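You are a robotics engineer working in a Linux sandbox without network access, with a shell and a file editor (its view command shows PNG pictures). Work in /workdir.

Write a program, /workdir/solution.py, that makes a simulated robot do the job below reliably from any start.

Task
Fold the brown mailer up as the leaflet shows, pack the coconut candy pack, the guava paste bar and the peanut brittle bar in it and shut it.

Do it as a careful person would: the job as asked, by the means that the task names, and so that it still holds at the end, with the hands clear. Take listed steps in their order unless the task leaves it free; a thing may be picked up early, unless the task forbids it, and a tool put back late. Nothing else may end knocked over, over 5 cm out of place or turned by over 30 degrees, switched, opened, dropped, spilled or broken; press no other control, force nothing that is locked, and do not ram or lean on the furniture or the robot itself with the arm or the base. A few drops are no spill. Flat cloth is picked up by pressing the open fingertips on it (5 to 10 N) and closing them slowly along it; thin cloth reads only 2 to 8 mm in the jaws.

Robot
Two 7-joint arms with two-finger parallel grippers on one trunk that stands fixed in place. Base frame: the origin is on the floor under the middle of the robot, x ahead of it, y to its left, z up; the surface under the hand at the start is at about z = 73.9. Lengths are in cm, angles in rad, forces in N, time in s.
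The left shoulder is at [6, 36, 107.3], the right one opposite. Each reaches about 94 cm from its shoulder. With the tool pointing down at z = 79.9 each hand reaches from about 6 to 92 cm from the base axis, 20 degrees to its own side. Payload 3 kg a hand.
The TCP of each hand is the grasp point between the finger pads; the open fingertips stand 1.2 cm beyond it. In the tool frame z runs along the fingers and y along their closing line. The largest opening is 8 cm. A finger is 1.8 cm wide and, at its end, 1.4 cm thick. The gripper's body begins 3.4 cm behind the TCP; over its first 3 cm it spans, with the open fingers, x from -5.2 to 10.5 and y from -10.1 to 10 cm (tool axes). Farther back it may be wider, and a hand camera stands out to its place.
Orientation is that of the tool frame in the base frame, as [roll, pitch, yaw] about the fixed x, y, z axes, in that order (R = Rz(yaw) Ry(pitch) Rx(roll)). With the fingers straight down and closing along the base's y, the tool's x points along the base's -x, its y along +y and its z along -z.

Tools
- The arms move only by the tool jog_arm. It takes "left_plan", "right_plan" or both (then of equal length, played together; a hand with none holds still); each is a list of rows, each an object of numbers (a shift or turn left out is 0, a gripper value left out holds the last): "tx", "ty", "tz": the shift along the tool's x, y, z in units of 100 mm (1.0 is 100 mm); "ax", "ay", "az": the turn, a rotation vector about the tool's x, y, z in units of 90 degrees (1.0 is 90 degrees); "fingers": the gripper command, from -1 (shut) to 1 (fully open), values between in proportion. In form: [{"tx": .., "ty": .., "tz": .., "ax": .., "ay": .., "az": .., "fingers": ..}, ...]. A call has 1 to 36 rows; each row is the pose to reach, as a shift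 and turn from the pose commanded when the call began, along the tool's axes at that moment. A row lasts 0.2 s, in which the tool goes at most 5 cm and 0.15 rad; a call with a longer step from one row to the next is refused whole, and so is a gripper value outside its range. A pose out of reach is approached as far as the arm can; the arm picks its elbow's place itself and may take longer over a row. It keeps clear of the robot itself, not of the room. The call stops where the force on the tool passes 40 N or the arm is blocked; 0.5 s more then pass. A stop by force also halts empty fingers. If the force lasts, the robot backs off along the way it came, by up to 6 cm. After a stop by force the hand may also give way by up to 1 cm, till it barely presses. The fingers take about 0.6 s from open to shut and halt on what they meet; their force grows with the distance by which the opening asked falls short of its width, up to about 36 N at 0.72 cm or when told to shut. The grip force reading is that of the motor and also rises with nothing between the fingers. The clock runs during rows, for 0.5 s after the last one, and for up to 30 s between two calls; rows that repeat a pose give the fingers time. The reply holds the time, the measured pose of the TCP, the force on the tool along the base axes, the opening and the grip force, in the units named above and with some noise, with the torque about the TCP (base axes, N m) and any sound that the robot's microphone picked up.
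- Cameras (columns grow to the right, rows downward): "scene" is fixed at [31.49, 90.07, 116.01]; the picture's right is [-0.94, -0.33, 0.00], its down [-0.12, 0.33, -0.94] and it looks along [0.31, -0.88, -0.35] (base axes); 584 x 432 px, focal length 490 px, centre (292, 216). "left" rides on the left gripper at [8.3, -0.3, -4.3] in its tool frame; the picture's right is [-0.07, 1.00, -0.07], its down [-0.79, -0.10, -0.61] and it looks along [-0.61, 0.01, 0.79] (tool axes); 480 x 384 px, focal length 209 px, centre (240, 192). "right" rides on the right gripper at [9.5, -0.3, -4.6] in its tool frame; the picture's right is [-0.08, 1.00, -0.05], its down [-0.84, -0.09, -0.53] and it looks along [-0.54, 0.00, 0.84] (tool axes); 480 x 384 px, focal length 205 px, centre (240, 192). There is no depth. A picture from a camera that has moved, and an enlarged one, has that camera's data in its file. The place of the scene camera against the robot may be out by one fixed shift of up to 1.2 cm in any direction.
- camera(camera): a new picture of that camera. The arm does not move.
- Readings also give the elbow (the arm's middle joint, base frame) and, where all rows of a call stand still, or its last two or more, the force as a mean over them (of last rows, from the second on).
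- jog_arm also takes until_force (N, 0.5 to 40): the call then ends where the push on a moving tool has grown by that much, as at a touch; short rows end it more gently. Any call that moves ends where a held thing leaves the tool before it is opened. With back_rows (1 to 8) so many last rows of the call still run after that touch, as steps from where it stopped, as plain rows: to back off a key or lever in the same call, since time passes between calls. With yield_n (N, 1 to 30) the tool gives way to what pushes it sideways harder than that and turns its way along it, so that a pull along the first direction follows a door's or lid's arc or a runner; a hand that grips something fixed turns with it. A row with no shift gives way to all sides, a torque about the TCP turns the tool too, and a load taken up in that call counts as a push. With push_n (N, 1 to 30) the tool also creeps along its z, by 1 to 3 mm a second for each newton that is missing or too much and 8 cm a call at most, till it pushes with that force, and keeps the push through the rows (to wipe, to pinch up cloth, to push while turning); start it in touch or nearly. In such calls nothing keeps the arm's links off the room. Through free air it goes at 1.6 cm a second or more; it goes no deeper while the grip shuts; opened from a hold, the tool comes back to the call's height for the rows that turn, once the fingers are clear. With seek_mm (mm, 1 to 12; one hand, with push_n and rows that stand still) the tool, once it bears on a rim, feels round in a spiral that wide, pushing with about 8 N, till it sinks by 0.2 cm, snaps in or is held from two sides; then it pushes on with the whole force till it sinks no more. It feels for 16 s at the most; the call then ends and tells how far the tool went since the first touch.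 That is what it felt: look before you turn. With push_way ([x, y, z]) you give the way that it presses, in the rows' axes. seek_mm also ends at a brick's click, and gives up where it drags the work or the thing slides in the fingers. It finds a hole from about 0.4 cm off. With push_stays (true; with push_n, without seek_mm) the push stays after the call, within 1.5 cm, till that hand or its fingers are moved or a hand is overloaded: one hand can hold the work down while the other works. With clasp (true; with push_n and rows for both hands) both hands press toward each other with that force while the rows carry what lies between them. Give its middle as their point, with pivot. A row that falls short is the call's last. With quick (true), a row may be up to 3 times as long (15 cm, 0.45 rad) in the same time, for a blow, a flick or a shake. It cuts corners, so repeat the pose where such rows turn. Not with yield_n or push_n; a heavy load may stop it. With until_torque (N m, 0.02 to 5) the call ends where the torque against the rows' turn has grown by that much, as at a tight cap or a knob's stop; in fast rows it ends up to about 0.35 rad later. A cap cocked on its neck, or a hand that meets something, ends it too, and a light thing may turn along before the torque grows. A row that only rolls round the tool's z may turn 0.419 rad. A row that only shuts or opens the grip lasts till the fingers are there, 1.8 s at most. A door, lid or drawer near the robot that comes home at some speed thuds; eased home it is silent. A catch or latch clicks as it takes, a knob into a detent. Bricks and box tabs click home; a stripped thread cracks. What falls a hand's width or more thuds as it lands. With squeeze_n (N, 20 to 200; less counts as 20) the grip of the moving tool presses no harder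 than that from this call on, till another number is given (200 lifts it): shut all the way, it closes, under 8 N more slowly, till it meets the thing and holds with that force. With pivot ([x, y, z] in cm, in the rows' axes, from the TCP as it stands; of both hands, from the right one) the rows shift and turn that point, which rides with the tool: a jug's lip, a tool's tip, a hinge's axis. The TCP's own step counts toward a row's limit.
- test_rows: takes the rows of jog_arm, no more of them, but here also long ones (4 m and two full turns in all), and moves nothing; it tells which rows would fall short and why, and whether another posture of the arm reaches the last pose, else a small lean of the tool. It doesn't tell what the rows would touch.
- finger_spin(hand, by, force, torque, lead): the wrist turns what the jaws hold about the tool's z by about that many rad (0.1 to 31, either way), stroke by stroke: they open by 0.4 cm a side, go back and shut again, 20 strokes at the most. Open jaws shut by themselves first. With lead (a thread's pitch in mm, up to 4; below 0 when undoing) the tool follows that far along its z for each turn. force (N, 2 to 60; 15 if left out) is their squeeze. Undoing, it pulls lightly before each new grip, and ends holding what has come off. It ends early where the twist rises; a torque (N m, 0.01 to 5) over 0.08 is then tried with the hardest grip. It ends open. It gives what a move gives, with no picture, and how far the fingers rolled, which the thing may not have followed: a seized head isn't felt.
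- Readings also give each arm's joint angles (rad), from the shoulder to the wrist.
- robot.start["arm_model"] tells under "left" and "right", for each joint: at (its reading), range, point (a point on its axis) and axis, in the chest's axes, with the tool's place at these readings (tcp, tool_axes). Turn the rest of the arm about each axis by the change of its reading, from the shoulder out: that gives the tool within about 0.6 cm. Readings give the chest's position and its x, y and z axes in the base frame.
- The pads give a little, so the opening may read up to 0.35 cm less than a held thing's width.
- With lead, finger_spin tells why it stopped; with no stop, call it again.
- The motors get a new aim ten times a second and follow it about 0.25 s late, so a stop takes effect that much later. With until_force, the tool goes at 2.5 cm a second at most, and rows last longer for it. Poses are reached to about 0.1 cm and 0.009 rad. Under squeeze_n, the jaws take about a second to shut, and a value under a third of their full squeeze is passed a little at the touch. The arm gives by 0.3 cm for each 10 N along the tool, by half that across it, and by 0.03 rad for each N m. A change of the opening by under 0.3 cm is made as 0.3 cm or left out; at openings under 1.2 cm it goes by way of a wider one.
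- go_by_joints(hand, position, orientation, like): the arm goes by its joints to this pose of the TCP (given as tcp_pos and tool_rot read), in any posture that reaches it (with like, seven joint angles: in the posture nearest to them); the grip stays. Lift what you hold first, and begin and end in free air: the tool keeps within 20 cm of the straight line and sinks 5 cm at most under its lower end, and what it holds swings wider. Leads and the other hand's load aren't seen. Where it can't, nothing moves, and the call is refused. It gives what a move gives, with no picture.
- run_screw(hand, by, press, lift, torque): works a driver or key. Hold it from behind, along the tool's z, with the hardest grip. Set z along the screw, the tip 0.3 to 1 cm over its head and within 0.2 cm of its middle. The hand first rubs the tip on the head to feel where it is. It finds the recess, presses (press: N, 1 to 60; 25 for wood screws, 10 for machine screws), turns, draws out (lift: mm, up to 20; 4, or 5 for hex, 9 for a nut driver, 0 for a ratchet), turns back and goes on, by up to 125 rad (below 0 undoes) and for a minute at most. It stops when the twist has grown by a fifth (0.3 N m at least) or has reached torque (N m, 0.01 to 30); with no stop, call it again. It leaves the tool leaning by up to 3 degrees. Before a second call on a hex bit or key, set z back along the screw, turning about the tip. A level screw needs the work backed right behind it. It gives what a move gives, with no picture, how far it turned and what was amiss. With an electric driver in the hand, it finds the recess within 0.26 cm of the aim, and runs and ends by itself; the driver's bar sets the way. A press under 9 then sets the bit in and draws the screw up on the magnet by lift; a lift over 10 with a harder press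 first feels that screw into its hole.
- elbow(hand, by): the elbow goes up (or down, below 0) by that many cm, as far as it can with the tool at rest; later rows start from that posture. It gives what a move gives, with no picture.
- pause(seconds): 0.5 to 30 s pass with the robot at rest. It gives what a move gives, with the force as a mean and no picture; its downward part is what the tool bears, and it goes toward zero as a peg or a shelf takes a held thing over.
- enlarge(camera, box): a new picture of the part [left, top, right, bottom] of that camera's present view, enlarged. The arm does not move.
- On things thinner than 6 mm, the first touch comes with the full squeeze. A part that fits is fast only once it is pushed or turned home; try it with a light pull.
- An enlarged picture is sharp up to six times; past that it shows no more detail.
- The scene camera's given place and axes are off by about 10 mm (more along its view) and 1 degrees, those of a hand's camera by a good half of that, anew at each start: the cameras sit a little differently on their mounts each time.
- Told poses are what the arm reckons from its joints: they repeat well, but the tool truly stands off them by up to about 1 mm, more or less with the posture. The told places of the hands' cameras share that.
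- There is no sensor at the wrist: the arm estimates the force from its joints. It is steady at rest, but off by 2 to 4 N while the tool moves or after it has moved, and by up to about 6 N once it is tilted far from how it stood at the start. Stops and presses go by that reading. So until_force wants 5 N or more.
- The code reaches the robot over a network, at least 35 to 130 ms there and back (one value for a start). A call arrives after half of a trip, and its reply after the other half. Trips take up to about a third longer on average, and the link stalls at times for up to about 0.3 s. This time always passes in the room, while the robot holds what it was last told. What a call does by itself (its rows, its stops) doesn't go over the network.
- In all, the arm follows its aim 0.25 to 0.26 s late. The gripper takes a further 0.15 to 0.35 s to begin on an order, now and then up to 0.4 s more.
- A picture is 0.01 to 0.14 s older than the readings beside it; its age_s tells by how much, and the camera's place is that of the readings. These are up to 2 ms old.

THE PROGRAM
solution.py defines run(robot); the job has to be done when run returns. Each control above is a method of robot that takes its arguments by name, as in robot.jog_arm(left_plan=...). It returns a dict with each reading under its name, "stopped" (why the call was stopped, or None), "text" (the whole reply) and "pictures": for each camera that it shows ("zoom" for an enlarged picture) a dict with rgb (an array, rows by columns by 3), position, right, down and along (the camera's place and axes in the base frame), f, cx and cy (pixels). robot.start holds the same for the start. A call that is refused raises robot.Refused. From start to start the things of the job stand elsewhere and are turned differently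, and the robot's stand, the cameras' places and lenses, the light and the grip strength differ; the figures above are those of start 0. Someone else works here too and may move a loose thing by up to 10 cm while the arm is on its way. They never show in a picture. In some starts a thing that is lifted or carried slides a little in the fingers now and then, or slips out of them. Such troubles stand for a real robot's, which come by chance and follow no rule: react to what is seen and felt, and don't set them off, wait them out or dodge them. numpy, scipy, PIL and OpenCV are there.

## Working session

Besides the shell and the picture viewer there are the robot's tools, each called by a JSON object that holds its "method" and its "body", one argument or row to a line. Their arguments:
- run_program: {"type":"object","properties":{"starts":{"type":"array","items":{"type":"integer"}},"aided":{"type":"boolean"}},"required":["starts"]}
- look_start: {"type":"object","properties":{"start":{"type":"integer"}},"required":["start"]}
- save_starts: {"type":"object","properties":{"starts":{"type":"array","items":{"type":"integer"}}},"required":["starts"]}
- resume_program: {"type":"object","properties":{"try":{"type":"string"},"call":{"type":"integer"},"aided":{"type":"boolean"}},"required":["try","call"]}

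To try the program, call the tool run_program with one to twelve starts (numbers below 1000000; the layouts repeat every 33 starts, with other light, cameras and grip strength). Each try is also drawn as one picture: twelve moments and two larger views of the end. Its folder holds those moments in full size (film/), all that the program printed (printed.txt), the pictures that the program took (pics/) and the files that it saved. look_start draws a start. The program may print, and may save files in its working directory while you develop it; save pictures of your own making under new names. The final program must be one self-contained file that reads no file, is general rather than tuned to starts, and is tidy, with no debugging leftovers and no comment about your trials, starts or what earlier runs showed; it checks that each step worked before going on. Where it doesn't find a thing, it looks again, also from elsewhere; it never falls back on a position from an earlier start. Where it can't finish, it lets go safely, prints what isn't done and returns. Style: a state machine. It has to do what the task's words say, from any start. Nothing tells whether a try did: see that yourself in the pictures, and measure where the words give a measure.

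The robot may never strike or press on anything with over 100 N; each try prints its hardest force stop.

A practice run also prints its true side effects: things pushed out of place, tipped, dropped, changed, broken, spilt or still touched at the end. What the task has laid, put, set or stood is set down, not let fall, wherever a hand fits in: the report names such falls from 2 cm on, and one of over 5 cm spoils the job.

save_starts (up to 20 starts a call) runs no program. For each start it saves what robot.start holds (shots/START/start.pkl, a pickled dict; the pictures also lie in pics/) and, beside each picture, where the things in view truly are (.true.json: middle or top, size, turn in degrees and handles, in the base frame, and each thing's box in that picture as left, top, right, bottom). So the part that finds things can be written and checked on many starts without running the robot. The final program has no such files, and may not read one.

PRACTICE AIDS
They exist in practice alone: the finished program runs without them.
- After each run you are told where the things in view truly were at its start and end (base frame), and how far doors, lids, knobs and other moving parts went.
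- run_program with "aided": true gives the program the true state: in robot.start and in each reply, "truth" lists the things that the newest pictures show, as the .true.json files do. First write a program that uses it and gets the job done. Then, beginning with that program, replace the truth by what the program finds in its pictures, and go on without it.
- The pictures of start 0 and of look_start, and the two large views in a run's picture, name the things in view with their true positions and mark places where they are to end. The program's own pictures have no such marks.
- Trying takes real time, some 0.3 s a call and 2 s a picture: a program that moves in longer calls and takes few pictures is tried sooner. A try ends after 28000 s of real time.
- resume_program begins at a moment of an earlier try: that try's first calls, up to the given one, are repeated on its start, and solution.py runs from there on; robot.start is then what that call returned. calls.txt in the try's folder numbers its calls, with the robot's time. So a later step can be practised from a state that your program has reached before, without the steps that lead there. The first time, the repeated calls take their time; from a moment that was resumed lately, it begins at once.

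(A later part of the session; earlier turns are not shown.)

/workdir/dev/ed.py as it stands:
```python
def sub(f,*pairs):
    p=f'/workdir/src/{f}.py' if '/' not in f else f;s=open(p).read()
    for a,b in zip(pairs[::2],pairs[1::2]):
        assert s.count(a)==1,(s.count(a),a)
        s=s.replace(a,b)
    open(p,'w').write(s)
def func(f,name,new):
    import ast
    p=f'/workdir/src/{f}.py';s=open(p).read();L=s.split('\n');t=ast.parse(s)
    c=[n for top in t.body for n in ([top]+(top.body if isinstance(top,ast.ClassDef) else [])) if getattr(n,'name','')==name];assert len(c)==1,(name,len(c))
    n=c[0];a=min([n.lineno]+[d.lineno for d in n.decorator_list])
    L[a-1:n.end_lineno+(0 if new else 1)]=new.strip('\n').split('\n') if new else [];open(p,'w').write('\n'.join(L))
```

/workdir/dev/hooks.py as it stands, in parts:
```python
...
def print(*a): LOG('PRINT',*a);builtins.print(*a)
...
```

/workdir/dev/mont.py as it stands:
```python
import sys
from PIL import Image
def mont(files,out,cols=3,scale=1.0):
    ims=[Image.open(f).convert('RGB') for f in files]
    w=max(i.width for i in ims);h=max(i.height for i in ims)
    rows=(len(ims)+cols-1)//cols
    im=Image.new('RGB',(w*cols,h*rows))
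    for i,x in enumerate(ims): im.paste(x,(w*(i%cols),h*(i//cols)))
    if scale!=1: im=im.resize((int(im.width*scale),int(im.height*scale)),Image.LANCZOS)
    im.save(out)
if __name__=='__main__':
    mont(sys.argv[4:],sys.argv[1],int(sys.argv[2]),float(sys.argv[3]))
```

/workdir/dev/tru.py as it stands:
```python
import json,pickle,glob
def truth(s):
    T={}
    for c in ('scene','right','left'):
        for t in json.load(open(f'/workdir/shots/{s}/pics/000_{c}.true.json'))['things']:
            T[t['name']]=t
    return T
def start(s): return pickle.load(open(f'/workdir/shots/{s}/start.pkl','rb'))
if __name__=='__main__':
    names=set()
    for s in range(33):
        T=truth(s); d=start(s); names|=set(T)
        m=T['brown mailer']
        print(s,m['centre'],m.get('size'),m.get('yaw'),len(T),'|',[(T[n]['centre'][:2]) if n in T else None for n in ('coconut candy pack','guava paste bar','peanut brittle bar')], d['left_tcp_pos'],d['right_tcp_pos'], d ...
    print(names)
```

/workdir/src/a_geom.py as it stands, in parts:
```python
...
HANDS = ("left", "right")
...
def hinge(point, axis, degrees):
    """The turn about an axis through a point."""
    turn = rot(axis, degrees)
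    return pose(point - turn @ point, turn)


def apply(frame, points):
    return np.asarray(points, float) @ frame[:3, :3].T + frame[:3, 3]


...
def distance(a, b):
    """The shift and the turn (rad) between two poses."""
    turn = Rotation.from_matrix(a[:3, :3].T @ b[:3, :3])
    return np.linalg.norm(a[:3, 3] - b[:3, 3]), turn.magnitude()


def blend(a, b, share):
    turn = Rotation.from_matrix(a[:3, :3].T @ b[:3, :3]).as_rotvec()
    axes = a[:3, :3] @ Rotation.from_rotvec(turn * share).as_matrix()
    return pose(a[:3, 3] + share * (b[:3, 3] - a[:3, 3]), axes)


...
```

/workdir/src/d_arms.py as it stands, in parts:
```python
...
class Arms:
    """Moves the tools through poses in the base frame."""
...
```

```bash
cd /workdir && sed -n 268,335p src/f_job.py; cat dev/hooks.py; cat dev/build.py dev/last.sh dev/det.sh
```

```text
        self.arms.aim = {hand: self.arms.measured(hand) for hand in HANDS}
        self.arms.move(tools([self.mailer], 0.5, 2.5))
        self.arms.move(tools([self.mailer], 0.5, 0.08), step=0.4, until_force=12)
        self.arms.move(tools([self.mailer] + self.path[1:count], 0, 0.08), step=1.2)
        self.mailer = dict(self.path[count - 1])
        self.arms.move(tools([self.mailer], 0.4, 0.1, 6))
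        return self.lift_front if count == len(self.path) else self.plan_slide

    # -- states: the tray

    def lift_front(self):
        """Lifts the jutting front wall from below and draws the mailer to the work place by it."""
        hand, other = self.first, OTHER[self.first]
        self.rise()
        self.go_overhead(*STATIONS[1])
        self.track([self.view(each) for each in HANDS])
        self.arms.aim = {each: self.arms.measured(each) for each in HANDS}
        opening, press = 6.5, facing(90, 15)
        start = self.under_front(hand, 0, 16, opening, 2.0, gap=1.2)
        self.arms.move({hand: self.arms.route(hand, raised(start, 6)),
                        other: self.arms.route(other, self.at(other, [4, 4, 8], press))}, opening, step=4.5)
        self.press_flat(other, [4, 4], press, 7)
        self.arms.go(hand, [start] + [self.under_front(hand, angle, nod, opening, depth) for angle, nod, depth in (
            (0, 16, 2.0), (6, 22, 2.0), (12, 27, 2.1), (24, 33, 2.4))] + [self.on_front(hand, 55)], step=1)
        self.pinch(hand, "the front wall")
        self.arms.go(other, [raised(self.arms.aim[other], 3), self.at(other, [10, 4, 10], press)])
        self.stand_front_up(hand)
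        ways = {hand: [], other: []}
        for self.mailer in places_between(self.mailer, self.work)[1:]:
            ways[hand].append(self.on_front(hand, 90, 5))
            ways[other].append(self.at(other, [10, 4, 10], press))
        self.arms.move(ways, step=1, holding=True)
        self.bear_down(hand)
        return self.fold_back

    def fold_back(self):
        """Holds the lid down and swings the base over it, which creases the back wall."""
        hand, other = self.holder, OTHER[self.holder]
        self.look(other)
        grip = np.linalg.inv(frame_of(self.mailer)) @ self.arms.measured(hand)
        press = facing(180, nod=-15)
        self.arms.go(other, self.at(other, [10, 14, 6], facing(135)), 4)
        self.press_flat(other, [5, 20], press, 4, depth=0.5)

        def carried(angle, radius=11.4):
            c, s = cos_sin(angle)
            return frame_of(self.mailer) @ pose([0, 11.3 - radius * c, radius * s]) @ grip

        self.arms.go(hand, [carried(angle) for angle in (*range(10, 131, 10), 135)], holding=True)
        self.arms.wait(5)
        self.arms.go(hand, [carried(angle) for angle in range(120, 79, -10)], holding=True)
        self.arms.go(other, [raised(self.arms.aim[other], 4), self.at(other, [19, 16, 12], facing(150)),
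                             self.at(other, [30, 12, 20], facing(120)), self.at(other, [32, 3, 24], facing(90))])
        self.arms.go(hand, [carried(angle) for angle in range(70, 1, -12)] + [carried(0, 11.3)], holding=True)
        self.check_pinch(hand, "the front wall")
        self.mailer["back"] = 62
        return self.crease_back

    def crease_back(self):
        """Bends the back wall far over the base, so that it springs back to upright."""
        hand, other = self.holder, OTHER[self.holder]
        self.look(other, "back", "lid")
        press = facing(90, 15)
        self.arms.go(other, self.at(other, [22, 0, 14], press), 6)
        self.press_flat(other, [22, 0], press, 6)
        self.arms.go(hand, [self.swung(self.arms.aim[hand], FRONT_CREASE, angle) for angle in (12, 23, 35)])
        self.arms.set_jaws(hand, 4)
        self.holder, self.mailer["front"] = None, 48


# ======== DEV HOOKS
import pickle, builtins, sys, traceback, base64, zlib, time
np.set_printoptions(precision=2,suppress=True,linewidth=220)
_log=open('log.txt','w');_det=open('detail.txt','w')
def LOG(*a): builtins.print(*a,file=_log,flush=True);builtins.print(*a,file=_det,flush=True)
def print(*a): LOG('PRINT',*a);builtins.print(*a)
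def _tru(r): return {t['name'].replace('brown mailer ',''):t for t in r.get('truth') or []}
_REF={'front wall':(0,-5.65),'back wall':(0,5.65),'left outer wall':(-9.82,0),'right outer wall':(9.82,0)}
_FLAT={'left inner wall':(-18.02,0),'right inner wall':(18.02,0),'left wall top':(-17.33,0),'right wall top':(17.33,0),'lid':(0,13.15)}
def _fitbox(T):
    m=T['brown mailer'];a=[(0,0)];b=[m['centre'][:2]]
    for n,p in {**_REF,**_FLAT}.items():
        if n in T and (n in _REF or abs(T[n]['pivot'][2]-m['centre'][2])<.25): a.append(p);b.append(T[n]['pivot'][:2])
    a=np.array(a,float);b=np.array(b);A0=a-a.mean(0);B0=b-b.mean(0)
    t=np.degrees(np.arctan2((A0[:,0]*B0[:,1]-A0[:,1]*B0[:,0]).sum(),(A0*B0).sum())) if len(a)>2 else m['yaw']
    t=m['yaw']+np.clip(wrapped(t-m['yaw']),-.5,.5);c=b.mean(0)-rot(Z,t)[:2,:2]@a.mean(0)
    return dict(x=c[0],y=c[1],z=m['centre'][2]-.15,yaw=t)
def _ab(n): return ''.join(w[0] for w in n.split()).upper() if n!='lid' else 'lid'
def _err(J,T,m=None):
    m=m or J.mailer
    if 'brown mailer' not in T or not m: return ''
    t=_fitbox(T);D=np.linalg.inv(frame_of(m))@frame_of(t)
    return f"[{D[0,3]:.2f} {D[1,3]:.2f} {D[2,3]:.1f} {wrapped(t['yaw']-m['yaw']):.1f}{' t%d'%T['brown mailer']['tilt'] if T['brown mailer']['tilt'] else ''}]"
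class _Spy:
    def __init__(s,robot,n=0): s._r=robot;s.n=n;s.J=None;s.T={};s.seen={};s.seen2={};s.start=robot.start;s.Refused=robot.Refused;s.t=0;s.fm={}
    def changes(s,seen,th=1.2):
        ch=[]
        for n,t in sorted(s.T.items()):
            if 'now' in t and abs(t['now']-seen.get(n,0))>th: ch.append(f"{_ab(n)}={t['now']:.0f}");seen[n]=t['now']
        return ' '.join(ch)
    def __getattr__(s,name):
        def call(**k):
            f=sys._getframe(1)
            while isinstance(f.f_locals.get('self'),Arms): f=f.f_back
            s.n+=1
            r=getattr(s._r,name)(**k);s.T=_tru(r);s.t=r.get('t',s.t);J=s.J
            if J is None or 'left_tcp_pos' not in r: return r
            B=frame_of(J.mailer) if J.mailer else np.eye(4);I=np.linalg.inv(B);o=[]
            for h in HANDS:
                T=pose(r[h+'_tcp_pos'],Rotation.from_euler('xyz',r[h+'_tool_rot']).as_matrix());F=B[:3,:3].T@r[h+'_ft_force']
                if np.linalg.norm(F)>max(14,s.fm.get(f.f_code.co_name,0)): s.fm[f.f_code.co_name]=round(np.linalg.norm(F))
                o.append(f"{h[0].upper()}{apply(I@T,TIP*Z).round(1)}F{F.round().astype(int)}w{r[h+'_width']}" if h+'_plan' in k else f"{h[0]}F{F.round().astype(int)}")
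            ex={k:v for k,v in r.items() if k not in('text','truth','pictures','t','stops so far') and v and not k.startswith(('left_','right_','chest','stopped in')) and 'joints allow' not in k}
            builtins.print(s.n,f.f_code.co_name,*o,s.changes(s.seen2),_err(J,s.T),file=_det,flush=True)
            if ex: LOG('   !',s.n,f.f_code.co_name,str(ex)[:200])
            return r
        return call
def run(robot):
    S=_Spy(robot,_RESUME[0] if _RESUME else 0)
    if 'left_tcp_pos' not in S.start: S.start=S.pause(seconds=.5)
    J=S.J=Job(S);shots=open('shots.pkl','wb')
    if _RESUME:
        d=pickle.loads(zlib.decompress(base64.b85decode(_RESUME[1])));J.arms.aim=d.pop('aim');first=d.pop('state');tb=d.pop('table');J.__dict__.update(d)
        if tb: J.table=Table.__new__(Table);J.table.__dict__.update({k:v.astype('f') if isinstance(v,np.ndarray) else v for k,v in tb.items()})
    def wrap_state(name):
        fn=getattr(J,name)
        def state():
            LOG(f"{name} #{S.n} t{S.t:.0f}",S.changes(S.seen),_err(J,S.T),S.fm or '');S.fm={}
            d={k:v for k,v in J.__dict__.items() if k not in('robot','arms','survey_views','table') and not callable(v)}
            d.update(aim=J.arms.aim,state=name,table=J.table and {k:(np.clip(v,-30,30)*4).round().astype('f2')/4 if isinstance(v,np.ndarray) else v for k,v in J.table.__dict__.items()})
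            pickle.dump(d,open(f'state{S.n}.pkl','wb'))
            if name==_STOP: return None
            try: return fn()
            except (Trouble,robot.Refused):
                tb=traceback.extract_tb(sys.exc_info()[2]);LOG('   TROUBLE',S.n,'>'.join(t.name for t in tb[1:5]),str(sys.exc_info()[1])[:250],S.changes(S.seen));raise
        state.__name__=name;state.__doc__=fn.__doc__;setattr(J,name,state)
    for name in _STATES: wrap_state(name)
    if _RESUME and first!='survey':
        sv=J.survey
        def once(): J.survey=sv;return getattr(J,first)
        once.__name__='survey';J.survey=once
    view=J.view
    def view2(hand):
        v=view(hand);pickle.dump(dict(n=S.n,hand=hand,picture=v.picture,tone=v.tone,mount=J.mounts[hand],mailer=dict(J.mailer),sweets=copy.deepcopy(J.sweets),truth=S.T,fn=[f.name for f in traceback.extract_stack()[-6:-1]],tools={h:J.arms.measured(h) for h in HANDS},widths={h:J.arms.opening(h) for h in HANDS}),shots);shots.flush();return v
    J.view=view2
    global fit_outline
    fo=fit_outline
    def fit2(shape,guess,doubt,views,*a,**k):
        f=fo(shape,guess,doubt,views,*a,**k)
        if shape is mailer_shape:
            h=views[0].hand;g=distance(J.arms.aim[h],J.arms.measured(h))
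            LOG(f'   fit#{S.n}{h[0]} {f.matched} {f.share:.2f}',_err(J,S.T,guess),'->',_err(J,S.T,f.state) or np.array([f.state[k]-guess[k] for k in ('x','y','yaw')]),*[f"{_ab(k).lower() if ' ' in k else k}={f.state[k]:.0f}" for k in doubt if k in PANELS],'|',S.changes(S.seen),f'off{g[0]:.2f},{g[1]:.3f}' if g[0]>.08 or g[1]>.004 else '')
        return f
    fit_outline=fit2
    t0=time.time()
    try: J.run()
    except Exception: LOG(''.join(traceback.format_exc().splitlines(True)[-7:])[:700])
    if J.work: LOG('work',*[np.array([p[k] for k in('x','y','yaw')]) for p in (J.work,J.edge)],J.first)
    LOG(f'END #{S.n} t{S.t:.0f} real{time.time()-t0:.0f}',S.changes(S.seen),S.fm or '')
# usage: build.py [final] [stop=STATE] [resume=RUN:CALL]
import sys,glob,re,zlib,base64
a=dict((x.split('=')+[1])[:2] for x in sys.argv[1:])
src=''.join(open(f).read() for f in sorted(glob.glob('/workdir/src/?_*.py')))
if 'final' not in a:
    job=src[src.index('class Job'):]
    names=[n for n in re.findall(r'    def (\w+)\(self\):',job) if re.search(r'self\.'+n+r'\b(?!\()',job)]
    res=None
    if 'resume' in a:
        r,n=a['resume'].split(':');res=(int(n),base64.b85encode(zlib.compress(open(f'/workdir/runs/{r}/state{n}.pkl','rb').read())))
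    src+=open('/workdir/dev/hooks.py').read()+f'\n_STATES={names!r}\n_STOP={a.get("stop")!r}\n_RESUME={res!r}\n'
    if 'extra' in a: src+=open(a['extra']).read()
compile(src,'s','exec');open('/workdir/solution.py','w').write(src)
#!/bin/bash
# usage: last.sh [cols] [scale]
d=$(ls -d /workdir/runs/*/ | sort -V | tail -1); echo $d; cat $d/log.txt
ls $d/pics/*_zoom.png >/dev/null 2>&1 && python3 /workdir/dev/mont.py /workdir/tmp/a.png ${1:-3} ${2:-0.8} $d/pics/*_zoom.png
date
#!/bin/bash
# usage: det.sh from to [run]
d=${3:+/workdir/runs/$3}; d=${d:-$(ls -d /workdir/runs/*/ | sort -V | tail -1)}
awk -v a=$1 -v b=$2 '$1+0>=a && $1+0<=b' $d/detail.txt | sed 's/  */ /g; s/\[ /[/g; s/\. / /g' | cut -c1-150
```

```bash
cd /workdir && cat src/c_vision.py src/e_plan.py
```

```text
# ---------------------------------------------------------------- seeing

def lookup(image, pixels, outside=0):
    pixels = np.asarray(pixels, np.float32)
    return cv2.remap(image, pixels[..., 0], pixels[..., 1], cv2.INTER_LINEAR,
                     borderValue=(outside,) * 4)


class View:
    """A hand camera's picture, sorted by colour. 'tone' is the card's hue in that camera."""

    def __init__(self, picture, hand, tone=None):
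        self.picture, self.hand = picture, hand
        self.place = np.array(picture["position"], float)
        self.axes = np.column_stack([picture[key] for key in ("right", "down", "along")])
        self.spread = 0.0
        colour = np.log(cv2.GaussianBlur(picture["rgb"].astype(np.float32), (0, 0), 0.8) + 4)
        self.red = colour[..., 0] - colour[..., 1]
        self.blue = colour[..., 2] - colour[..., 1]
        self.light = colour[..., 1]
        self.tone, leeway = (tone, 0.17) if tone is not None else ((0.14, -0.35), 0.28)
        red, blue = self.red - self.tone[0], self.blue - self.tone[1]
        self.table = ((red < -0.32) & (self.light > 3.6)).astype(np.float32)
        self.card = ((abs(red) < 0.26) & (abs(blue + 0.03) < leeway)).astype(np.float32)

    def corrected(self, mount):
        """The view with its mount's error taken out: shift, turn and the blur of edges."""
        view = copy.copy(self)
        view.place = self.place + self.axes @ mount[:3]
        view.axes = self.axes @ Rotation.from_rotvec(mount[3:6]).as_matrix()
        view.spread = mount[6]
        return view

    def pixels(self, points):
        local = (points - self.place) @ self.axes
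        centre = np.array([self.picture["cx"], self.picture["cy"]]) - 0.5
        return centre + self.picture["f"] * local[..., :2] / np.maximum(local[..., 2:], 0.5)

    def wrapper(self, sweet):
        """Where the picture has the colour of that sweet's wrapper."""
        red, blue = self.red - self.tone[0], self.blue - self.tone[1]
        if sweet == GUAVA:
            match = red > 0.25
        elif sweet == PEANUT:
            match = (blue < -0.25) & (abs(red) < 0.3)
        else:
            match = (blue > 0.08) & (abs(red + 0.14) < 0.16) & (self.light > np.median(self.light))
        return match.astype(np.float32)

    def edges(self, shape, reach, card):
        """Pairs the shape's outline with the nearby steps from the thing to the table.

        Gives each pair's slab, point on the slab, outward direction and place in the
        picture, and how many outline points lie in the picture at all.
        """
        cover = np.zeros(self.red.shape, np.uint8)
        parts = []
        for index, (frame, slab) in enumerate(shape):
            for z in (0, slab.thickness):
                corners = self.pixels(apply(frame, at_height(slab.corners, z)))
                cv2.fillPoly(cover, [np.round(corners * 8).astype(np.int32)], 1, shift=3)
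            along = slab.normals[:, ::-1] * [-1, 1]
            low, high, ahead, beside = (
                self.pixels(apply(frame, at_height(points, z))) for points, z in (
                    (slab.rim, 0), (slab.rim, slab.thickness),
                    (slab.rim + 0.1 * along, 0), (slab.rim + 0.1 * slab.normals, 0)))
            out = (ahead - low)[:, ::-1] * [1, -1]
            out /= np.linalg.norm(out, axis=1, keepdims=True) + 1e-9
            out *= np.sign(np.sum(out * (beside - low), 1, keepdims=True))
            upper = np.sum(out * (high - low), 1, keepdims=True) > 0
            parts.append((np.full(len(out), index), np.hstack([slab.rim, upper * slab.thickness]),
                          out, np.where(upper, high, low)))
        index, points, out, start = map(np.concatenate, zip(*parts))

        def sample(image, offsets, outside=0):
            return lookup(image, start[:, None] + out[:, None] * offsets[:, None], outside)

        bare = sample(cover, np.array([2.0, 4.0]), 1).max(1) == 0
        offsets = np.arange(-reach, reach + 0.1, 0.25)
        step = sum(sample(self.red, offsets - d) - sample(self.red, offsets + d) for d in (1, 2))
        inside = self.card if card else 1 - self.table
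        fits = (sample(self.table, offsets + 3) > 0.5) & (sample(inside, offsets - 3) > 0.5)
        peak = (step >= np.roll(step, 1, 1)) & (step >= np.roll(step, -1, 1))
        score = step * fits * peak * (abs(offsets) < reach) * (1 - 0.4 * abs(offsets) / reach)
        keep = bare & (score.max(1) > 0.2)
        found = start + out * offsets[score.argmax(1), None]
        return (index[keep], points[keep], out[keep], found[keep]), bare.sum()


Fit = namedtuple("Fit", "state matched share")
MOUNT_DOUBT = (0.6, 0.6, 0.6, 0.012, 0.012, 0.012, 0.5)


def mount_of(state, hand):
    return np.array([state.get((hand, i), 0.0) for i in range(len(MOUNT_DOUBT))])


def fit_outline(shape_of, guess, doubt, views, reaches=(14, 9, 5, 3)):
    """Adjusts the state's entries named in 'doubt' till its outline lies on the one seen."""
    keys, scale = list(doubt), np.array(list(doubt.values()), float)
    first = np.array([guess.get(key, 0.0) for key in keys])

    def unpack(change):
        state = {**guess, **dict(zip(keys, first + change * scale))}
        cameras = [v.corrected(mount_of(state, v.hand)) if (v.hand, 0) in doubt else v for v in views]
        return state, shape_of(state), cameras

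    def misfit(change):
        _, shape, cameras = unpack(change)
        frames = np.array([frame for frame, _ in shape])
        gaps = []
        for view, (index, points, out, found) in zip(cameras, pairs):
            placed = np.einsum("nij,nj->ni", frames[index, :3, :3], points) + frames[index, :3, 3]
            gaps.append(np.sum((view.pixels(placed) - found) * out, 1) + view.spread)
        return np.concatenate(gaps)

    change, unit = np.zeros(len(keys)), np.eye(len(keys))
    for reach in reaches:
        _, shape, cameras = unpack(change)
        pairs, shown = zip(*(view.edges(shape, reach, shape_of is mailer_shape) for view in cameras))
        gaps = misfit(change)
        slope = np.column_stack([(misfit(change + 0.01 * way) - gaps) / 0.01 for way in unit])
        move = np.zeros(len(keys))
        for tolerance in (reach, reach / 2, reach / 4, reach / 4):
            weighted = slope.T / (1 + ((gaps + slope @ move) / tolerance) ** 2) ** 2
            move = -np.linalg.solve(weighted @ slope + unit, weighted @ gaps + change)
        change += move
    matched = int(np.sum(abs(misfit(change)) < 1.5))
    return Fit(unpack(change)[0], matched, matched / max(1, sum(shown)))


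class Grid:
    """A plan of the table top, with rows along the robot's x and columns along its y."""
    CELL = 0.5
    ORIGIN = np.array([5.0, -85.0])
    POINTS = np.stack(np.meshgrid(np.arange(5, 105, CELL), np.arange(-85, 85, CELL), indexing="ij"), -1)

    @classmethod
    def cells(cls, points):
        return ((points - cls.ORIGIN) / cls.CELL)[..., ::-1]

    @classmethod
    def seen(cls, view, image, z):
        return lookup(image, view.pixels(at_height(cls.POINTS, z)))

    @classmethod
    def drawn(cls, polygons):
        plan = np.zeros(cls.POINTS.shape[:2], np.uint8)
        for corners in polygons:
            cv2.fillPoly(plan, [np.round(cls.cells(corners) * 8).astype(np.int32)], 1, shift=3)
        return plan > 0

    @classmethod
    def away_from(cls, taken):
        return cls.CELL * cv2.distanceTransform((~taken).astype(np.uint8), cv2.DIST_L2, 5)

    @classmethod
    def least(cls, plan, points):
        return float(lookup(plan, cls.cells(points[None, :, :2])).min())

    @classmethod
    def search(cls, layers, yaws, radius):
        """The best place and turn for (plan, pattern) layers, the patterns drawn round PIVOT."""
        size = 2 * round(radius / cls.CELL) + 1
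        centre = cls.cells(np.array([PIVOT["x"], PIVOT["y"]]))
        best = (-np.inf, None)
        for yaw in yaws:
            warp = cv2.getRotationMatrix2D(tuple(centre), yaw, 1)
            warp[:, 2] += size // 2 - centre
            score = sum(cv2.filter2D(np.float32(plan), -1,
                                     cv2.warpAffine(np.float32(pattern / pattern.sum()), warp, (size, size)),
                                     borderType=cv2.BORDER_CONSTANT) for plan, pattern in layers)
            if score.max() > best[0]:
                x, y = cls.POINTS[np.unravel_index(score.argmax(), score.shape)]
                best = (score.max(), {"x": x, "y": y, "yaw": float(yaw)})
        return best


PIVOT = {"x": 55.0, "y": 0.0, "z": 0.0, "yaw": 0.0}


def bare_table(views, z):
    return np.max([Grid.seen(view, view.table, z) for view in views], 0) > 0.5


def find_blank(views, z):
    """Roughly where the flat blank lies."""
    card = sum(Grid.seen(view, view.card, z) for view in views)
    table = sum(Grid.seen(view, view.table, z) for view in views)
    votes = (card - table) / np.maximum(card + table, 1)
    blank = Grid.drawn(footprint(mailer_shape(PIVOT)))
    around = ~blank & (Grid.away_from(blank) < 3)
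    score, place = Grid.search([(votes, blank), (-votes, around)], range(-180, 180, 3), 36)
    if score < 0.9:
        raise Trouble("the flat mailer is not to be seen")
    return {**place, "z": z}


def card_tone(views, mailer):
    """The card's hue as these views of one camera show it."""
    points = apply(frame_of(mailer), at_height(np.mgrid[-8:8.5, -12:30].T, CARD))
    hues = np.concatenate([
        lookup(np.dstack([view.red, view.blue]), view.pixels(points))[lookup(view.card, view.pixels(points)) > 0.9]
        for view in views])
    if len(hues) < 50:
        raise Trouble("a hand camera does not see the mailer")
    return np.median(hues, 0)


def find_sweets(views, mailer, names, near=None):
    """The states of those of the named sweets that the views show."""
    z = mailer["z"] + SWEET_HEIGHT / 2
    clear = bare_table(views, z) | Grid.drawn(footprint(mailer_shape(mailer)))
    shown = np.maximum(sum(Grid.seen(view, np.ones_like(view.red), z) for view in views), 1)
    allowed = ~clear
    if near is not None:
        allowed &= np.linalg.norm(Grid.POINTS - [near["x"], near["y"]], axis=-1) < 20
    size = {"z": mailer["z"], "length": 10.3, "width": 5.0}
    body = Grid.drawn(footprint(sweet_shape({**PIVOT, "length": 9.3, "width": 4.2})))
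    around = abs(Grid.away_from(body) - 1.9) < 0.6
    found = {}
    for name in sorted(names, key=lambda name: name == COCONUT):
        colour = sum(Grid.seen(view, view.wrapper(name), z) for view in views) / shown
        score, place = Grid.search([(np.minimum(colour, 0.6) * allowed - clear, body), (clear, around)],
                                   range(0, 180, 6), 9)
        if score < 1.05:
            continue
        fit = fit_outline(sweet_shape, {**size, **place}, SWEET_DOUBT, views)
        if fit.matched > 20 and 8.5 < fit.state["length"] < 13 and 3.7 < fit.state["width"] < 6.6:
            found[name] = fit.state
            allowed &= Grid.away_from(Grid.drawn(footprint(sweet_shape(fit.state)))) > 1
    return found


SWEET_DOUBT = {"x": 2, "y": 2, "yaw": 15, "length": 1, "width": 0.6}


def find_table_edge(views, z):
    """The table's near edge as the line x = slope * y + offset."""
    top = cv2.morphologyEx(bare_table(views, z).astype(np.uint8), cv2.MORPH_OPEN, np.ones((7, 7)))
    columns = np.flatnonzero(top.any(0))
    points = Grid.POINTS[top.argmax(0)[columns], columns] - [Grid.CELL / 2, 0]
    on_line = np.zeros(len(points), bool)
    for a, b in itertools.combinations(points[::6], 2):
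        slope = (b[0] - a[0]) / (b[1] - a[1])
        close = abs(points[:, 0] - a[0] - slope * (points[:, 1] - a[1])) < 0.6
        if abs(slope) < 0.8 and close.sum() > on_line.sum():
            on_line = close
    if on_line.sum() < 60:
        raise Trouble("the table's edge is not to be seen")
    return np.polyfit(points[on_line, 1], points[on_line, 0], 1)


# ---------------------------------------------------------------- planning

WALL = 7.45
FRONT_CREASE, BACK_CREASE = -5.65, 5.65
GRIP_X = 7.5
OVERHANG = 2.9
BLANK_RIM = at_height(np.concatenate([panel.slab.rim[::3] for panel in PANELS.values()]), 0)


def zone(half):
    return Slab(half + [(-x, y) for x, y in half[::-1]], spacing=2)


LOW_ZONE = zone([(15, -13), (27, -6), (29, 3), (29, 14), (16, 23), (8, 31)])
HIGH_ZONE = zone([(45, -8), (45, 18), (25, 23), (12, 25), (8, 32)])


class Table:
    """The table's near edge, its outline and the room between the tall things on it."""

    def __init__(self, views, mailer, sweets):
        self.z = mailer["z"]
        self.slope, self.offset = find_table_edge(views, self.z)
        things = [mailer_shape(mailer), *map(sweet_shape, sweets.values())]
        flat = bare_table(views, self.z) | (Grid.away_from(Grid.drawn(footprint(sum(things, [])))) < 1.5)
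        flat &= self.depth(Grid.POINTS) > 0
        flat = cv2.morphologyEx(flat.astype(np.uint8), cv2.MORPH_CLOSE, np.ones((5, 5))) > 0
        self.inside = Grid.away_from(~flat)
        tall = ~flat & (self.depth(Grid.POINTS) > 22)
        self.room = Grid.away_from(tall) - Grid.away_from(~tall)

    def depth(self, points):
        """How far points lie behind the near edge."""
        return (points[..., 0] - self.slope * points[..., 1] - self.offset) / np.hypot(1, self.slope)

    def crowding(self, points, wanted):
        return max(0, wanted - Grid.least(self.room, points))

    def work_place(self):
        """Where both arms have room to fold the mailer."""
        def cost(place):
            frame = frame_of(place)
            feet = self.depth(apply(frame, [(-10, -6, 0), (10, -6, 0), (-24, 2, 0), (24, 2, 0)]))
            strain = sum(max(0, reach_of(hand, apply(frame, [2 * sign, 25, 0])) - 76)
                         + max(0, 28 - reach_of(hand, apply(frame, [15 * sign, -8, 0]))) for hand, sign in SIDE.items())
            return (0.5 * abs(place["x"] - 44) + 0.3 * abs(place["y"] + 2) + 0.3 * abs(place["yaw"] + 90)
                    + 10 * strain + 15 * max(0, 1.5 - feet.min())
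                    + 6 * self.crowding(apply(frame, at_height(HIGH_ZONE.rim, 0)), 2))

        return min(({"x": x, "y": y, "z": self.z, "yaw": yaw} for x in range(38, 54)
                    for y in range(-24, 13, 2) for yaw in range(-102, -77, 4)), key=cost)

    def edge_place(self, work):
        """Where the front wall juts over the edge so that a finger gets under it, and whose finger."""
        options = []
        for hand, y, yaw in itertools.product(HANDS, range(-26, 27, 2), range(-106, -73, 4)):
            point = np.array([self.slope * y + self.offset, y, self.z])
            frame = pose(point, rot(Z, yaw)) @ pose([-GRIP_X * SIDE[hand], WALL - FRONT_CREASE - OVERHANG, 0])
            feet = self.depth(apply(frame, [(-10, -6, 0), (10, -6, 0)]))
            cost = (0.3 * np.hypot(frame[0, 3] - work["x"], frame[1, 3] - work["y"]) + 0.2 * abs(yaw - work["yaw"])
                    + 4 * max(0, 2.5 - feet.min()) + 4 * max(0, 37 - reach_of(hand, point))
                    + 6 * self.crowding(apply(frame, BLANK_RIM), 2.5))
            options.append((cost, hand, {"x": frame[0, 3], "y": frame[1, 3], "z": self.z, "yaw": yaw}))
        return min(options, key=lambda option: option[0])[1:]

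    def slide_path(self, start, goal):
        """Places of the blank from start to goal that keep it on the table and off other things."""
        def cost(path):
            frames = [frame_of(place) for place in path]
            rims = [apply(frame, BLANK_RIM) for frame in frames]
            return (len(path) + 5 * sum(self.crowding(rim, 2.5) ** 2 for rim in rims)
                    + 0.1 * sum(max(0, -4 - self.depth(rim).min()) for rim in rims)
                    + 5 * sum(max(0, 8 - self.depth(apply(frame, 4.4 * Y))) for frame in frames))

        paths = [places_between(start, goal)]
        middle = places_between(start, goal, 2)[1]
        for x, y in itertools.product(range(-12, 13, 6), range(-18, 19, 6)):
            via = {"x": middle["x"] + x, "y": middle["y"] + y}
            for stops in ([{**middle, **via}], [{**start, **via}, {**goal, **via}]):
                stops = [start, *stops, goal]
                paths.append([start] + [p for a, b in zip(stops, stops[1:]) for p in places_between(a, b)[1:]])
        return min(paths, key=cost)

    def stroke(self, path):
        """The pair of inner corners by which two fingertips take the blank farthest along a path.

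        Gives the number of places reached and, for each hand, its corner and its yaw.
        """
        frames, options = [frame_of(place) for place in path], []
        for corner in itertools.product((-1, 1), repeat=2):
            grips, scores = {}, []
            for hand in HANDS:
                choices = [(np.multiply(corner, SIDE[hand]), yaw) for yaw in (0, 90, 180, 270)]
                ratings = [self.rate_grip(hand, frames, *choice) for choice in choices]
                scores.append(max(ratings))
                grips[hand] = choices[ratings.index(max(ratings))]
            options.append((min(count for count, _ in scores), sum(ease for _, ease in scores), grips))
        count, _, grips = max(options, key=lambda option: option[:2])
        return count, grips

    def rate_grip(self, hand, frames, corner, yaw):
        strains = []
        for frame in frames:
            tool = frame @ corner_tool(corner, yaw, 0, 0)
            crossed = SIDE[hand] * (tool[1, 3] - frame[1, 3])
            twist, crowding = abs(twist_of(hand, tool)), self.crowding(apply(tool, HAND_OUTLINE), 4)
            if not NEAR_REACH < reach_of(hand, tool[:3, 3]) < FAR_REACH or crossed > -2 or twist > 145 or crowding > 4:
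                break
            strains.append(twist / 30 + crowding + crossed / 4)
        return len(strains), -max(strains, default=0)

    def sweet_grip(self, hand, sweet, others, shift=0.0):
        """The frame in which to take a sweet (x toward the camera), and the room for the fingers."""
        away = Grid.away_from(Grid.drawn(footprint(sum(map(sweet_shape, others), []))))
        options = []
        for flip in (0, 180):
            frame = frame_of(sweet) @ pose([0, 0, 0], rot(Z, flip)) @ pose([shift, 0, 0])
            tool = frame @ tool_at([0, 0, 0], facing(90))
            fingers = min(1.0, Grid.least(away, apply(frame, at_height(rectangle(-1, 1, -5.7, 5.7), 0))))
            twist = abs(twist_of(hand, tool))
            cost = twist / 90 + 50 * (twist > 150) + self.crowding(apply(tool, HAND_OUTLINE), 3) - 3 * fingers
            options.append((cost, frame, fingers))
        return min(options, key=lambda option: option[0])[1:]

    def parking_place(self, hand, sweet, others, needed):
        """The nearest free spot for a sweet outside the room that is needed."""
        away = Grid.away_from(Grid.drawn(footprint(sum(map(sweet_shape, others), []))))
        reach = reach_of(hand, Grid.POINTS)
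        margins = [Grid.away_from(needed) - 8, self.inside - 7, away - 10, (self.room - 13) / 2,
                   reach - NEAR_REACH - 6, FAR_REACH - 8 - reach]
        way = np.linalg.norm(Grid.POINTS - [sweet["x"], sweet["y"]], axis=-1)
        score = np.minimum(np.min(margins, 0), 0) - 0.02 * way
        return Grid.POINTS[np.unravel_index(score.argmax(), score.shape)]


def places_between(a, b, count=None):
    change = {"x": b["x"] - a["x"], "y": b["y"] - a["y"], "yaw": wrapped(b["yaw"] - a["yaw"])}
    count = count or 1 + int(np.hypot(np.hypot(change["x"], change["y"]) / 2, change["yaw"] / 5))
    return [{**a, **{key: a[key] + change[key] * i / count for key in change}} for i in range(count + 1)]


def corner_tool(corner, yaw, gap, z):
    """Shut fingertips in the flat blank's inner corner between an ear and a side wall."""
    half = (FINGER_HALF_WIDTH, FINGER_THICKNESS) if yaw % 180 else (FINGER_THICKNESS, FINGER_HALF_WIDTH)
    return tool_at([*corner * (np.add([14.75, 5.8], half) + 0.15 + gap), z], facing(yaw))


def room_needed(path, work):
    """The part of the table that the blank and the hands pass over."""
    places = path + places_between(path[-1], work)
    swept = [corners for place in places for corners in footprint(mailer_shape(place))]
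    hands = apply(frame_of(work), at_height(LOW_ZONE.corners, 0))[:, :2]
    return Grid.drawn(swept + [hands])
```

```bash
cd /workdir && ls runs | tail -5; ls runs/079_start6 runs/079_start6/film; tail -15 runs/079_start6/calls.txt | cut -c1-200; bash dev/det.sh 80 88 079_start6
```

```text
075_start6
076_start18
077_start6
078_start6
079_start6
runs/079_start6:
calls.txt
detail.txt
film
film.png
log.txt
pics
printed.txt
shots.pkl
solution.py
state53.pkl
state68.pkl
state78.pkl

runs/079_start6/film:
00_0s.png
01_13s.png
02_27s.png
03_39s.png
04_53s.png
05_64s.png
06_84s.png
07_97s.png
08_109s.png
09_125s.png
10_140s.png
11_153s.png
74 119.3 s jog_arm
75 124.9 s pause
76 126.5 s jog_arm
77 130.5 s jog_arm
78 132.4 s jog_arm
79 134.2 s jog_arm
80 134.3 s camera
81 135.9 s jog_arm
82 137.6 s jog_arm
83 140.1 s jog_arm
84 141.9 s jog_arm
85 143.5 s jog_arm
86 145.8 s jog_arm
87 150.2 s jog_arm
88 153.4 s jog_arm
81 crease_back lF[1 -2 1] R[22 0.1 14 ]F[-3 -2 0]w5.97 [0.20 -0.12 -0.1 0.2]
82 press_flat lF[0 -2 3] R[21.2 0 2.2]F[-2 -1 -1]w5.97 [0.20 -0.09 -0.1 0.3]
83 press_flat lF[0 -2 3] R[21.1 0.1 0.4]F[-3 -4 22]w5.94 [0.20 -0.09 -0.1 0.3]
84 crease_back L[-7.1 -8.6 4.2]F[-1 -1 5]w0.29 rF[-2 -3 20] FW=54 [0.20 -0.03 -0.1 0.2]
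85 crease_back L[-7.1 -8.6 4.2]F[0 0 1]w3.97 rF[-2 -3 21] FW=51 [0.20 -0.03 -0.1 0.2]
86 crease_back L[-20 -6.1 18 ]F[0 0 0]w3.97 rF[-2 -3 21] [0.20 -0.03 -0.1 0.2]
87 crease_back L[-2 19.5 18.8]F[-1 1 -1]w0.0 rF[-1 -3 21] [0.21 -0.05 -0.1 0.2]
88 crease_back L[-2.1 -5 14.2]F[1 2 0]w0.0 rF[0 -1 -1] BW=127 lid=5 [0.19 0.26 -0.1 -0.5]
```

```bash
cd /workdir && cat runs/079_start6/log.txt | cut -c1-330; cat runs/079_start6/printed.txt | tail; python3 dev/mont.py tmp/a.png 2 1.0 runs/079_start6/film/10_140s.png runs/079_start6/film/11_153s.png
```

```text
lift_front #53 t0   
   fit#57l 380 0.81 [-0.00 0.52 -0.1 -1.1] -> [-0.01 -0.04 -0.1 0.2] |  off0.03,0.006
fold_back #68 t107 FW=90 [-0.20 0.04 -0.1 -0.2] {'press_flat': 17, 'lift_front': 16, 'pinch': 15}
   fit#70r 207 0.77 [-0.20 0.04 -0.1 -0.2] -> [-0.04 0.10 -0.1 -0.1] |  off0.14,0.008
crease_back #78 t132 BW=60 [-0.11 0.09 -0.1 -0.2] {'press_flat': 23, 'fold_back': 20}
   fit#80r 149 0.69 [-0.13 0.09 -0.1 -0.1] -> [0.21 -0.05 -0.1 0.2] back=60 lid=1 |  off0.07,0.007
   ! 88 crease_back {'stopped': 'stopped in row 14 (right hand): the force on the tool passed its limit at 73 N (the readings are from after the stop); the commanded pose is now the measured one'}
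   TROUBLE 88 crease_back>go>move stopped in row 14 (right hand): the force on the tool passed its limit at 73 N (the readings are from after the stop); the commanded pose is now the measured one BW=127 FW=50 lid=5
    ~~~~~~~~~~~~^^^^^^^^^^^^^^^^^^^^^^^^^^^^^^^^^^^^^^^^^^^^^^^^^^^^^^^^^^^^^^^^^^^^^^^^^^^^^^^^^
  File "solution.py", line 524, in go
    self.move({hand: [way] if isinstance(way, np.ndarray) else way}, jaws, **options)
    ~~~~~~~~~^^^^^^^^^^^^^^^^^^^^^^^^^^^^^^^^^^^^^^^^^^^^^^^^^^^^^^^^^^^^^^^^^^^^^^^^
  File "solution.py", line 520, in move
    raise Trouble(stop)
<run_path>.Trouble: stopped in row 14 (right hand): the force on the tool passed its limit at 73 N (the readings are from after the stop); the commanded pose is now the measured one

work [ 38  -4 -90] [ 34.95  -3.5  -90.  ] left
END #88 t153 real140  {'press_flat': 23, 'crease_back': 22}
```

View /workdir/tmp/a.png

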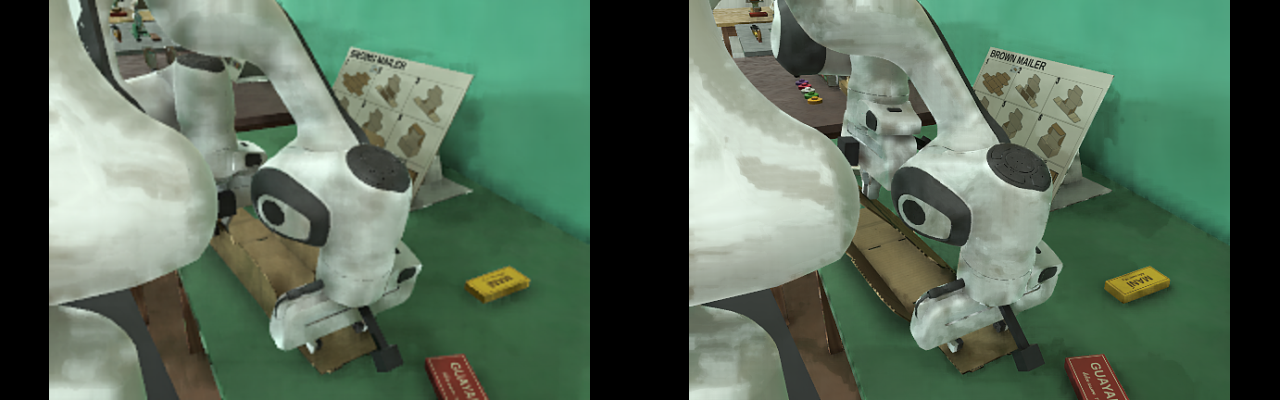

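```bash
cd /workdir && python3 -c "
import pickle,glob
d=pickle.load(open('shots/6/start.pkl','rb'))
import pprint
pprint.pprint(d['arm_model']['right'],width=200,compact=True)
print([k for k in d])
"; cat dev/dry.py | head -60
```

```text
{'at': [0.03072, -0.18117, 0.00419, 2.43299, 0.0007, 0.88977, 0.03403],
 'axis': [[0.0, 0.0, 1.0], [-0.0307, 0.9995, 0.0], [-0.18, -0.0055, 0.9836], [-0.0348, 0.9994, -0.0008], [0.7764, 0.0266, -0.6297], [-0.0343, 0.9994, -0.0002], [-0.0002, -0.0002, -1.0]],
 'point': [[6.0, -36.0, 0.0], [6.0, -36.0, 0.0], [0.31, -36.17, 31.08], [8.42, -35.89, 32.57], [43.43, -34.68, 14.8], [43.43, -34.68, 14.8], [52.22, -34.38, 4.1]],
 'range': [[-2.86234, 2.86234], [-1.72788, 1.72788], [-2.86234, 2.86234], [0.10472, 3.03687], [-2.86234, 2.86234], [-0.57596, 3.12414], [-3.64774, 2.07694]],
 'slides': [False, False, False, False, False, False, False],
 'tcp': [52.22, -34.39, -5.9],
 'tool_axes': [[-1.0, -0.0003, 0.0002], [-0.0003, 1.0, -0.0002], [-0.0002, -0.0002, -1.0]]}
['stopped', 'text', 't', 'left_tcp_pos', 'left_tool_rot', 'left_ft_force', 'left_torque', 'left_width', 'left_grip_force', 'left_joint angles', 'left_elbow', 'right_tcp_pos', 'right_tool_rot', 'right_ft_force', 'right_torque', 'right_width', 'right_grip_force', 'right_joint angles', 'right_elbow', 'chest position', 'chest axes', 'pictures', 'arm_model']
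import sys,time;sys.path.insert(0,'dev')
from tru import *
from kin import Kin
exec(''.join(open(f).read() for f in sorted(glob.glob('src/?_*.py'))))
np.set_printoptions(precision=2,suppress=True,linewidth=200)
ST=start(0);K={h:Kin(ST,h) for h in HANDS}
class Fake:
    class Refused(Exception):pass
    def __init__(s):
        s.start=ST;s.T={h:pose(ST[h+'_tcp_pos'],Rotation.from_euler('xyz',ST[h+'_tool_rot']).as_matrix()) for h in HANDS};s.w={h:8 for h in HANDS};s.log=[];s.tag='';s.t=0;s.calls=0
    def r(s):
        d={'stopped':None,'pictures':{h:None for h in HANDS}}
        for h in HANDS: d[h+'_tcp_pos']=s.T[h][:3,3];d[h+'_tool_rot']=Rotation.from_matrix(s.T[h][:3,:3]).as_euler('xyz');d[h+'_width']=max(s.w[h],.95 if s.fn=='roll_wall' and h==s.mv else .27)
        return d
    def jog_arm(s,**k):
        f=sys._getframe(1)
        while isinstance(f.f_locals.get('self'),Arms): f=f.f_back
        s.fn=f.f_code.co_name;s.calls+=1
        for h in HANDS:
            T0=s.T[h]
            for r in k.get(h+'_plan',[]):
                s.T[h]=T0@pose(np.array([r['tx'],r['ty'],r['tz']])*10,Rotation.from_rotvec(np.array([r['ax'],r['ay'],r['az']])*np.pi/2).as_matrix());s.mv=h
                if 'fingers' in r:s.w[h]=4*(r['fingers']+1)
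                s.log.append((s.fn,h,s.T[h]))
        s.t+=.6+.2*len(k.get('left_plan') or k['right_plan'])
        return s.r()
    def pause(s,seconds): s.t+=seconds;return s.r()
def dry(x,y,yaw,first):
    R=Fake();J=Job(R);J.mailer=dict(x=x,y=y,z=74.,yaw=yaw);J.work=dict(J.mailer);J.first=first
    J.view=lambda h:None;J.track=lambda *a,**k:None
    st=J.lift_front
    while st:
        if st==J.pack_sweet: st=J.fold_wing
        st=st()
    return R,J
if __name__=='__main__':
    print(K['left'].lim.T)
    for place in [(44,-3,-90,'left'),(42,-22,-82,'left'),(42,-14,-90,'right'),(42,-3,-90,'right'),(52,-3,-98,'right'),(54,-8,-82,'left')]:
        R,J=dry(*place);q={h:np.array(ST[h+'_joint angles']) for h in HANDS};W={};last={}
        for fn,h,T in R.log:
            if h in last and distance(T,last[h])[0]<2 and distance(T,last[h])[1]<.1: continue
            last[h]=T;q[h],e=K[h].ik(T,q[h],12);m,j=K[h].margin(q[h]);m-=e*(e>.3)
            if m<W.get((fn,h[0]),(.15,))[0]: W[fn,h[0]]=(round(float(m),2),j,(np.linalg.inv(frame_of(J.mailer))@T)[:3,3].round().tolist())
        print(place,round(R.t),R.calls,W)
    pts=np.array([(x,y,z) for x in (-2.6,2.6) for y in (-10.2,10.2) for z in (-3.4,-10)]+[(-5.2,y,-4.6) for y in(-2,2)]+[(11,y,z) for y in (-1.5,1.5) for z in(-5,-8)]+[(6*np.cos(a),6*np.sin(a),z) for a in np.arange(8)*np.pi/4 for z in(-15,-22,-29)])
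    I=np.linalg.inv(frame_of(J.mailer));P=np.array([apply(I@T,pts) for fn,h,T in R.log if fn not in('rise','go_overhead')]);F=np.array([fn for fn,h,T in R.log if fn not in('rise','go_overhead')])
    for zmax in (2.5,12,27):
        o=[]
        for x0 in range(0,50,5):
            k=(abs(P[...,0])>=x0)&(abs(P[...,0])<x0+5)&(P[...,2]<zmax)
            if k.any(): yy=np.where(k,P[...,1],-99);o.append(f'{x0}:{yy.max():.0f}({F[yy.max(1).argmax()]})')
        print(zmax,*o)
```

```bash
cd /workdir && cat dev/kin.py | head -40; python3 - <<'E'
import sys;sys.path.insert(0,'dev')
from ed import *
sub('dev/hooks.py',"class _Spy:","""def _skeleton(model,r,h):
    m=model[h];q=np.array(r[h+'_joint angles'])-m['at'];T=np.eye(4);P=[]
    for i in range(7):
        P.append(apply(T,m['point'][i]));a=np.array(m['axis'][i]);T=T@hinge(np.array(m['point'][i]),a/np.linalg.norm(a),np.degrees(q[i]))
    tcp=apply(T,m['tcp']);P.append(tcp+(P[-1]-tcp)*1.0)
    z=(tcp-P[6])/np.linalg.norm(tcp-P[6]);P=[P[0],P[2],P[3],P[4],tcp-20.7*z,tcp-7*z]
    return np.array(P)+r['chest position']
def _gap(model,r):
    S=[np.concatenate([np.linspace(a,b,12) for a,b in zip(P,P[1:])]) for P in (_skeleton(model,r,h) for h in HANDS)]
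    D=np.linalg.norm(S[0][:,None]-S[1],axis=-1);i,j=np.unravel_index(D.argmin(),D.shape);return D.min(),f'{i/12:.1f}/{j/12:.1f}'
_MODEL=None
class _Spy:""")
sub('dev/hooks.py',"            ex={k:v","""            g=_gap(_MODEL,r);o.append(f"g{g[0]:.0f}@{g[1]} q3:{r['left_joint angles'][2]:.1f},{r['right_joint angles'][2]:.1f}");pickle.dump((s.n,f.f_code.co_name,{k:v for k,v in r.items() if k.startswith(('left_','right_','chest p'))},J.mailer),s.rd);s.rd.flush()
            if g[0]<s.fm.get('gap',(17,))[0]: s.fm['gap']=(round(float(g[0]),1),s.n)
            ex={k:v""")
sub('dev/hooks.py',"s.t=0;s.fm={}","s.t=0;s.fm={};s.rd=open('readings.pkl','wb')")
import pickle
m=pickle.load(open('shots/6/start.pkl','rb'))['arm_model']
sub('dev/hooks.py',"_MODEL=None","_MODEL="+repr({h:{k:m[h][k] for k in('at','axis','point','tcp')} for h in m if h in('left','right')}))
E
cat > tmp/x1.py <<'E'
_mv=Arms.move
def _move(self,ways,*a,**k):
    if self.robot.n<87: return _mv(self,ways,*a,**k)
    for h,w in ways.items():
        for T in w:
            A=self.aim[h];n=int(distance(A,T)[0]/2)+1
            for i in range(n): _mv(self,{h:[blend(A,T,(i+1)/n)]},*a,**k)
Arms.move=_move
E
python3 dev/build.py resume=079_start6:78 stop=fold_ears extra=tmp/x1.py
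```

```text
import numpy as np,pickle
from scipy.spatial.transform import Rotation as Rot
def rv(a,q):
    K=np.array([[0,-a[2],a[1]],[a[2],0,-a[0]],[-a[1],a[0],0]]);return np.eye(3)+np.sin(q)*K+(1-np.cos(q))*K@K
class Kin:
    def __init__(s,start,h):
        m=start['arm_model'][h];C=np.array(start['chest axes']).T;c=np.array(start['chest position'])
        s.q0=np.array(m['at']);s.lim=np.array(m['range']);s.p=np.array(m['point'])@C.T+c;s.a=np.array(m['axis'])@C.T;s.a/=np.linalg.norm(s.a,axis=1)[:,None]
        s.tcp=C@m['tcp']+c;s.R=C@np.array(m['tool_axes']).T
    def fk(s,q):
        R=np.eye(3);t=np.zeros(3);P=[];A=[]
        for i in range(7):
            P.append(R@s.p[i]+t);A.append(R@s.a[i]);Ri=rv(s.a[i],q[i]-s.q0[i]);t=R@(s.p[i]-Ri@s.p[i])+t;R=R@Ri
        T=np.eye(4);T[:3,:3]=R@s.R;T[:3,3]=R@s.tcp+t
        return T,np.array(P),np.array(A)
    def ik(s,G,q,n=40):
        q=q.copy();mid=s.lim.mean(1);half=(s.lim[:,1]-s.lim[:,0])/2
        for _ in range(n):
            T,P,A=s.fk(q);e=np.r_[(G[:3,3]-T[:3,3])/30,Rot.from_matrix(G[:3,:3]@T[:3,:3].T).as_rotvec()]
            J=np.vstack([np.cross(A,T[:3,3]-P).T/30,A.T]);u=(q-mid)/half
            Ji=J.T@np.linalg.inv(J@J.T+1e-3*np.eye(6));dq=Ji@e-(np.eye(7)-Ji@J)@(u**9)*.3
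            q=np.clip(q+dq*min(1,.3/max(abs(dq).max(),1e-9)),s.lim[:,0],s.lim[:,1])
            if abs(dq).max()<2e-3:break
        T=s.fk(q)[0]
        return q,np.linalg.norm(G[:3,3]-T[:3,3])+10*Rot.from_matrix(G[:3,:3]@T[:3,:3].T).magnitude()
    def margin(s,q):
        m=np.minimum(q-s.lim[:,0],s.lim[:,1]-q);return m.min(),int(m.argmin())+1
```

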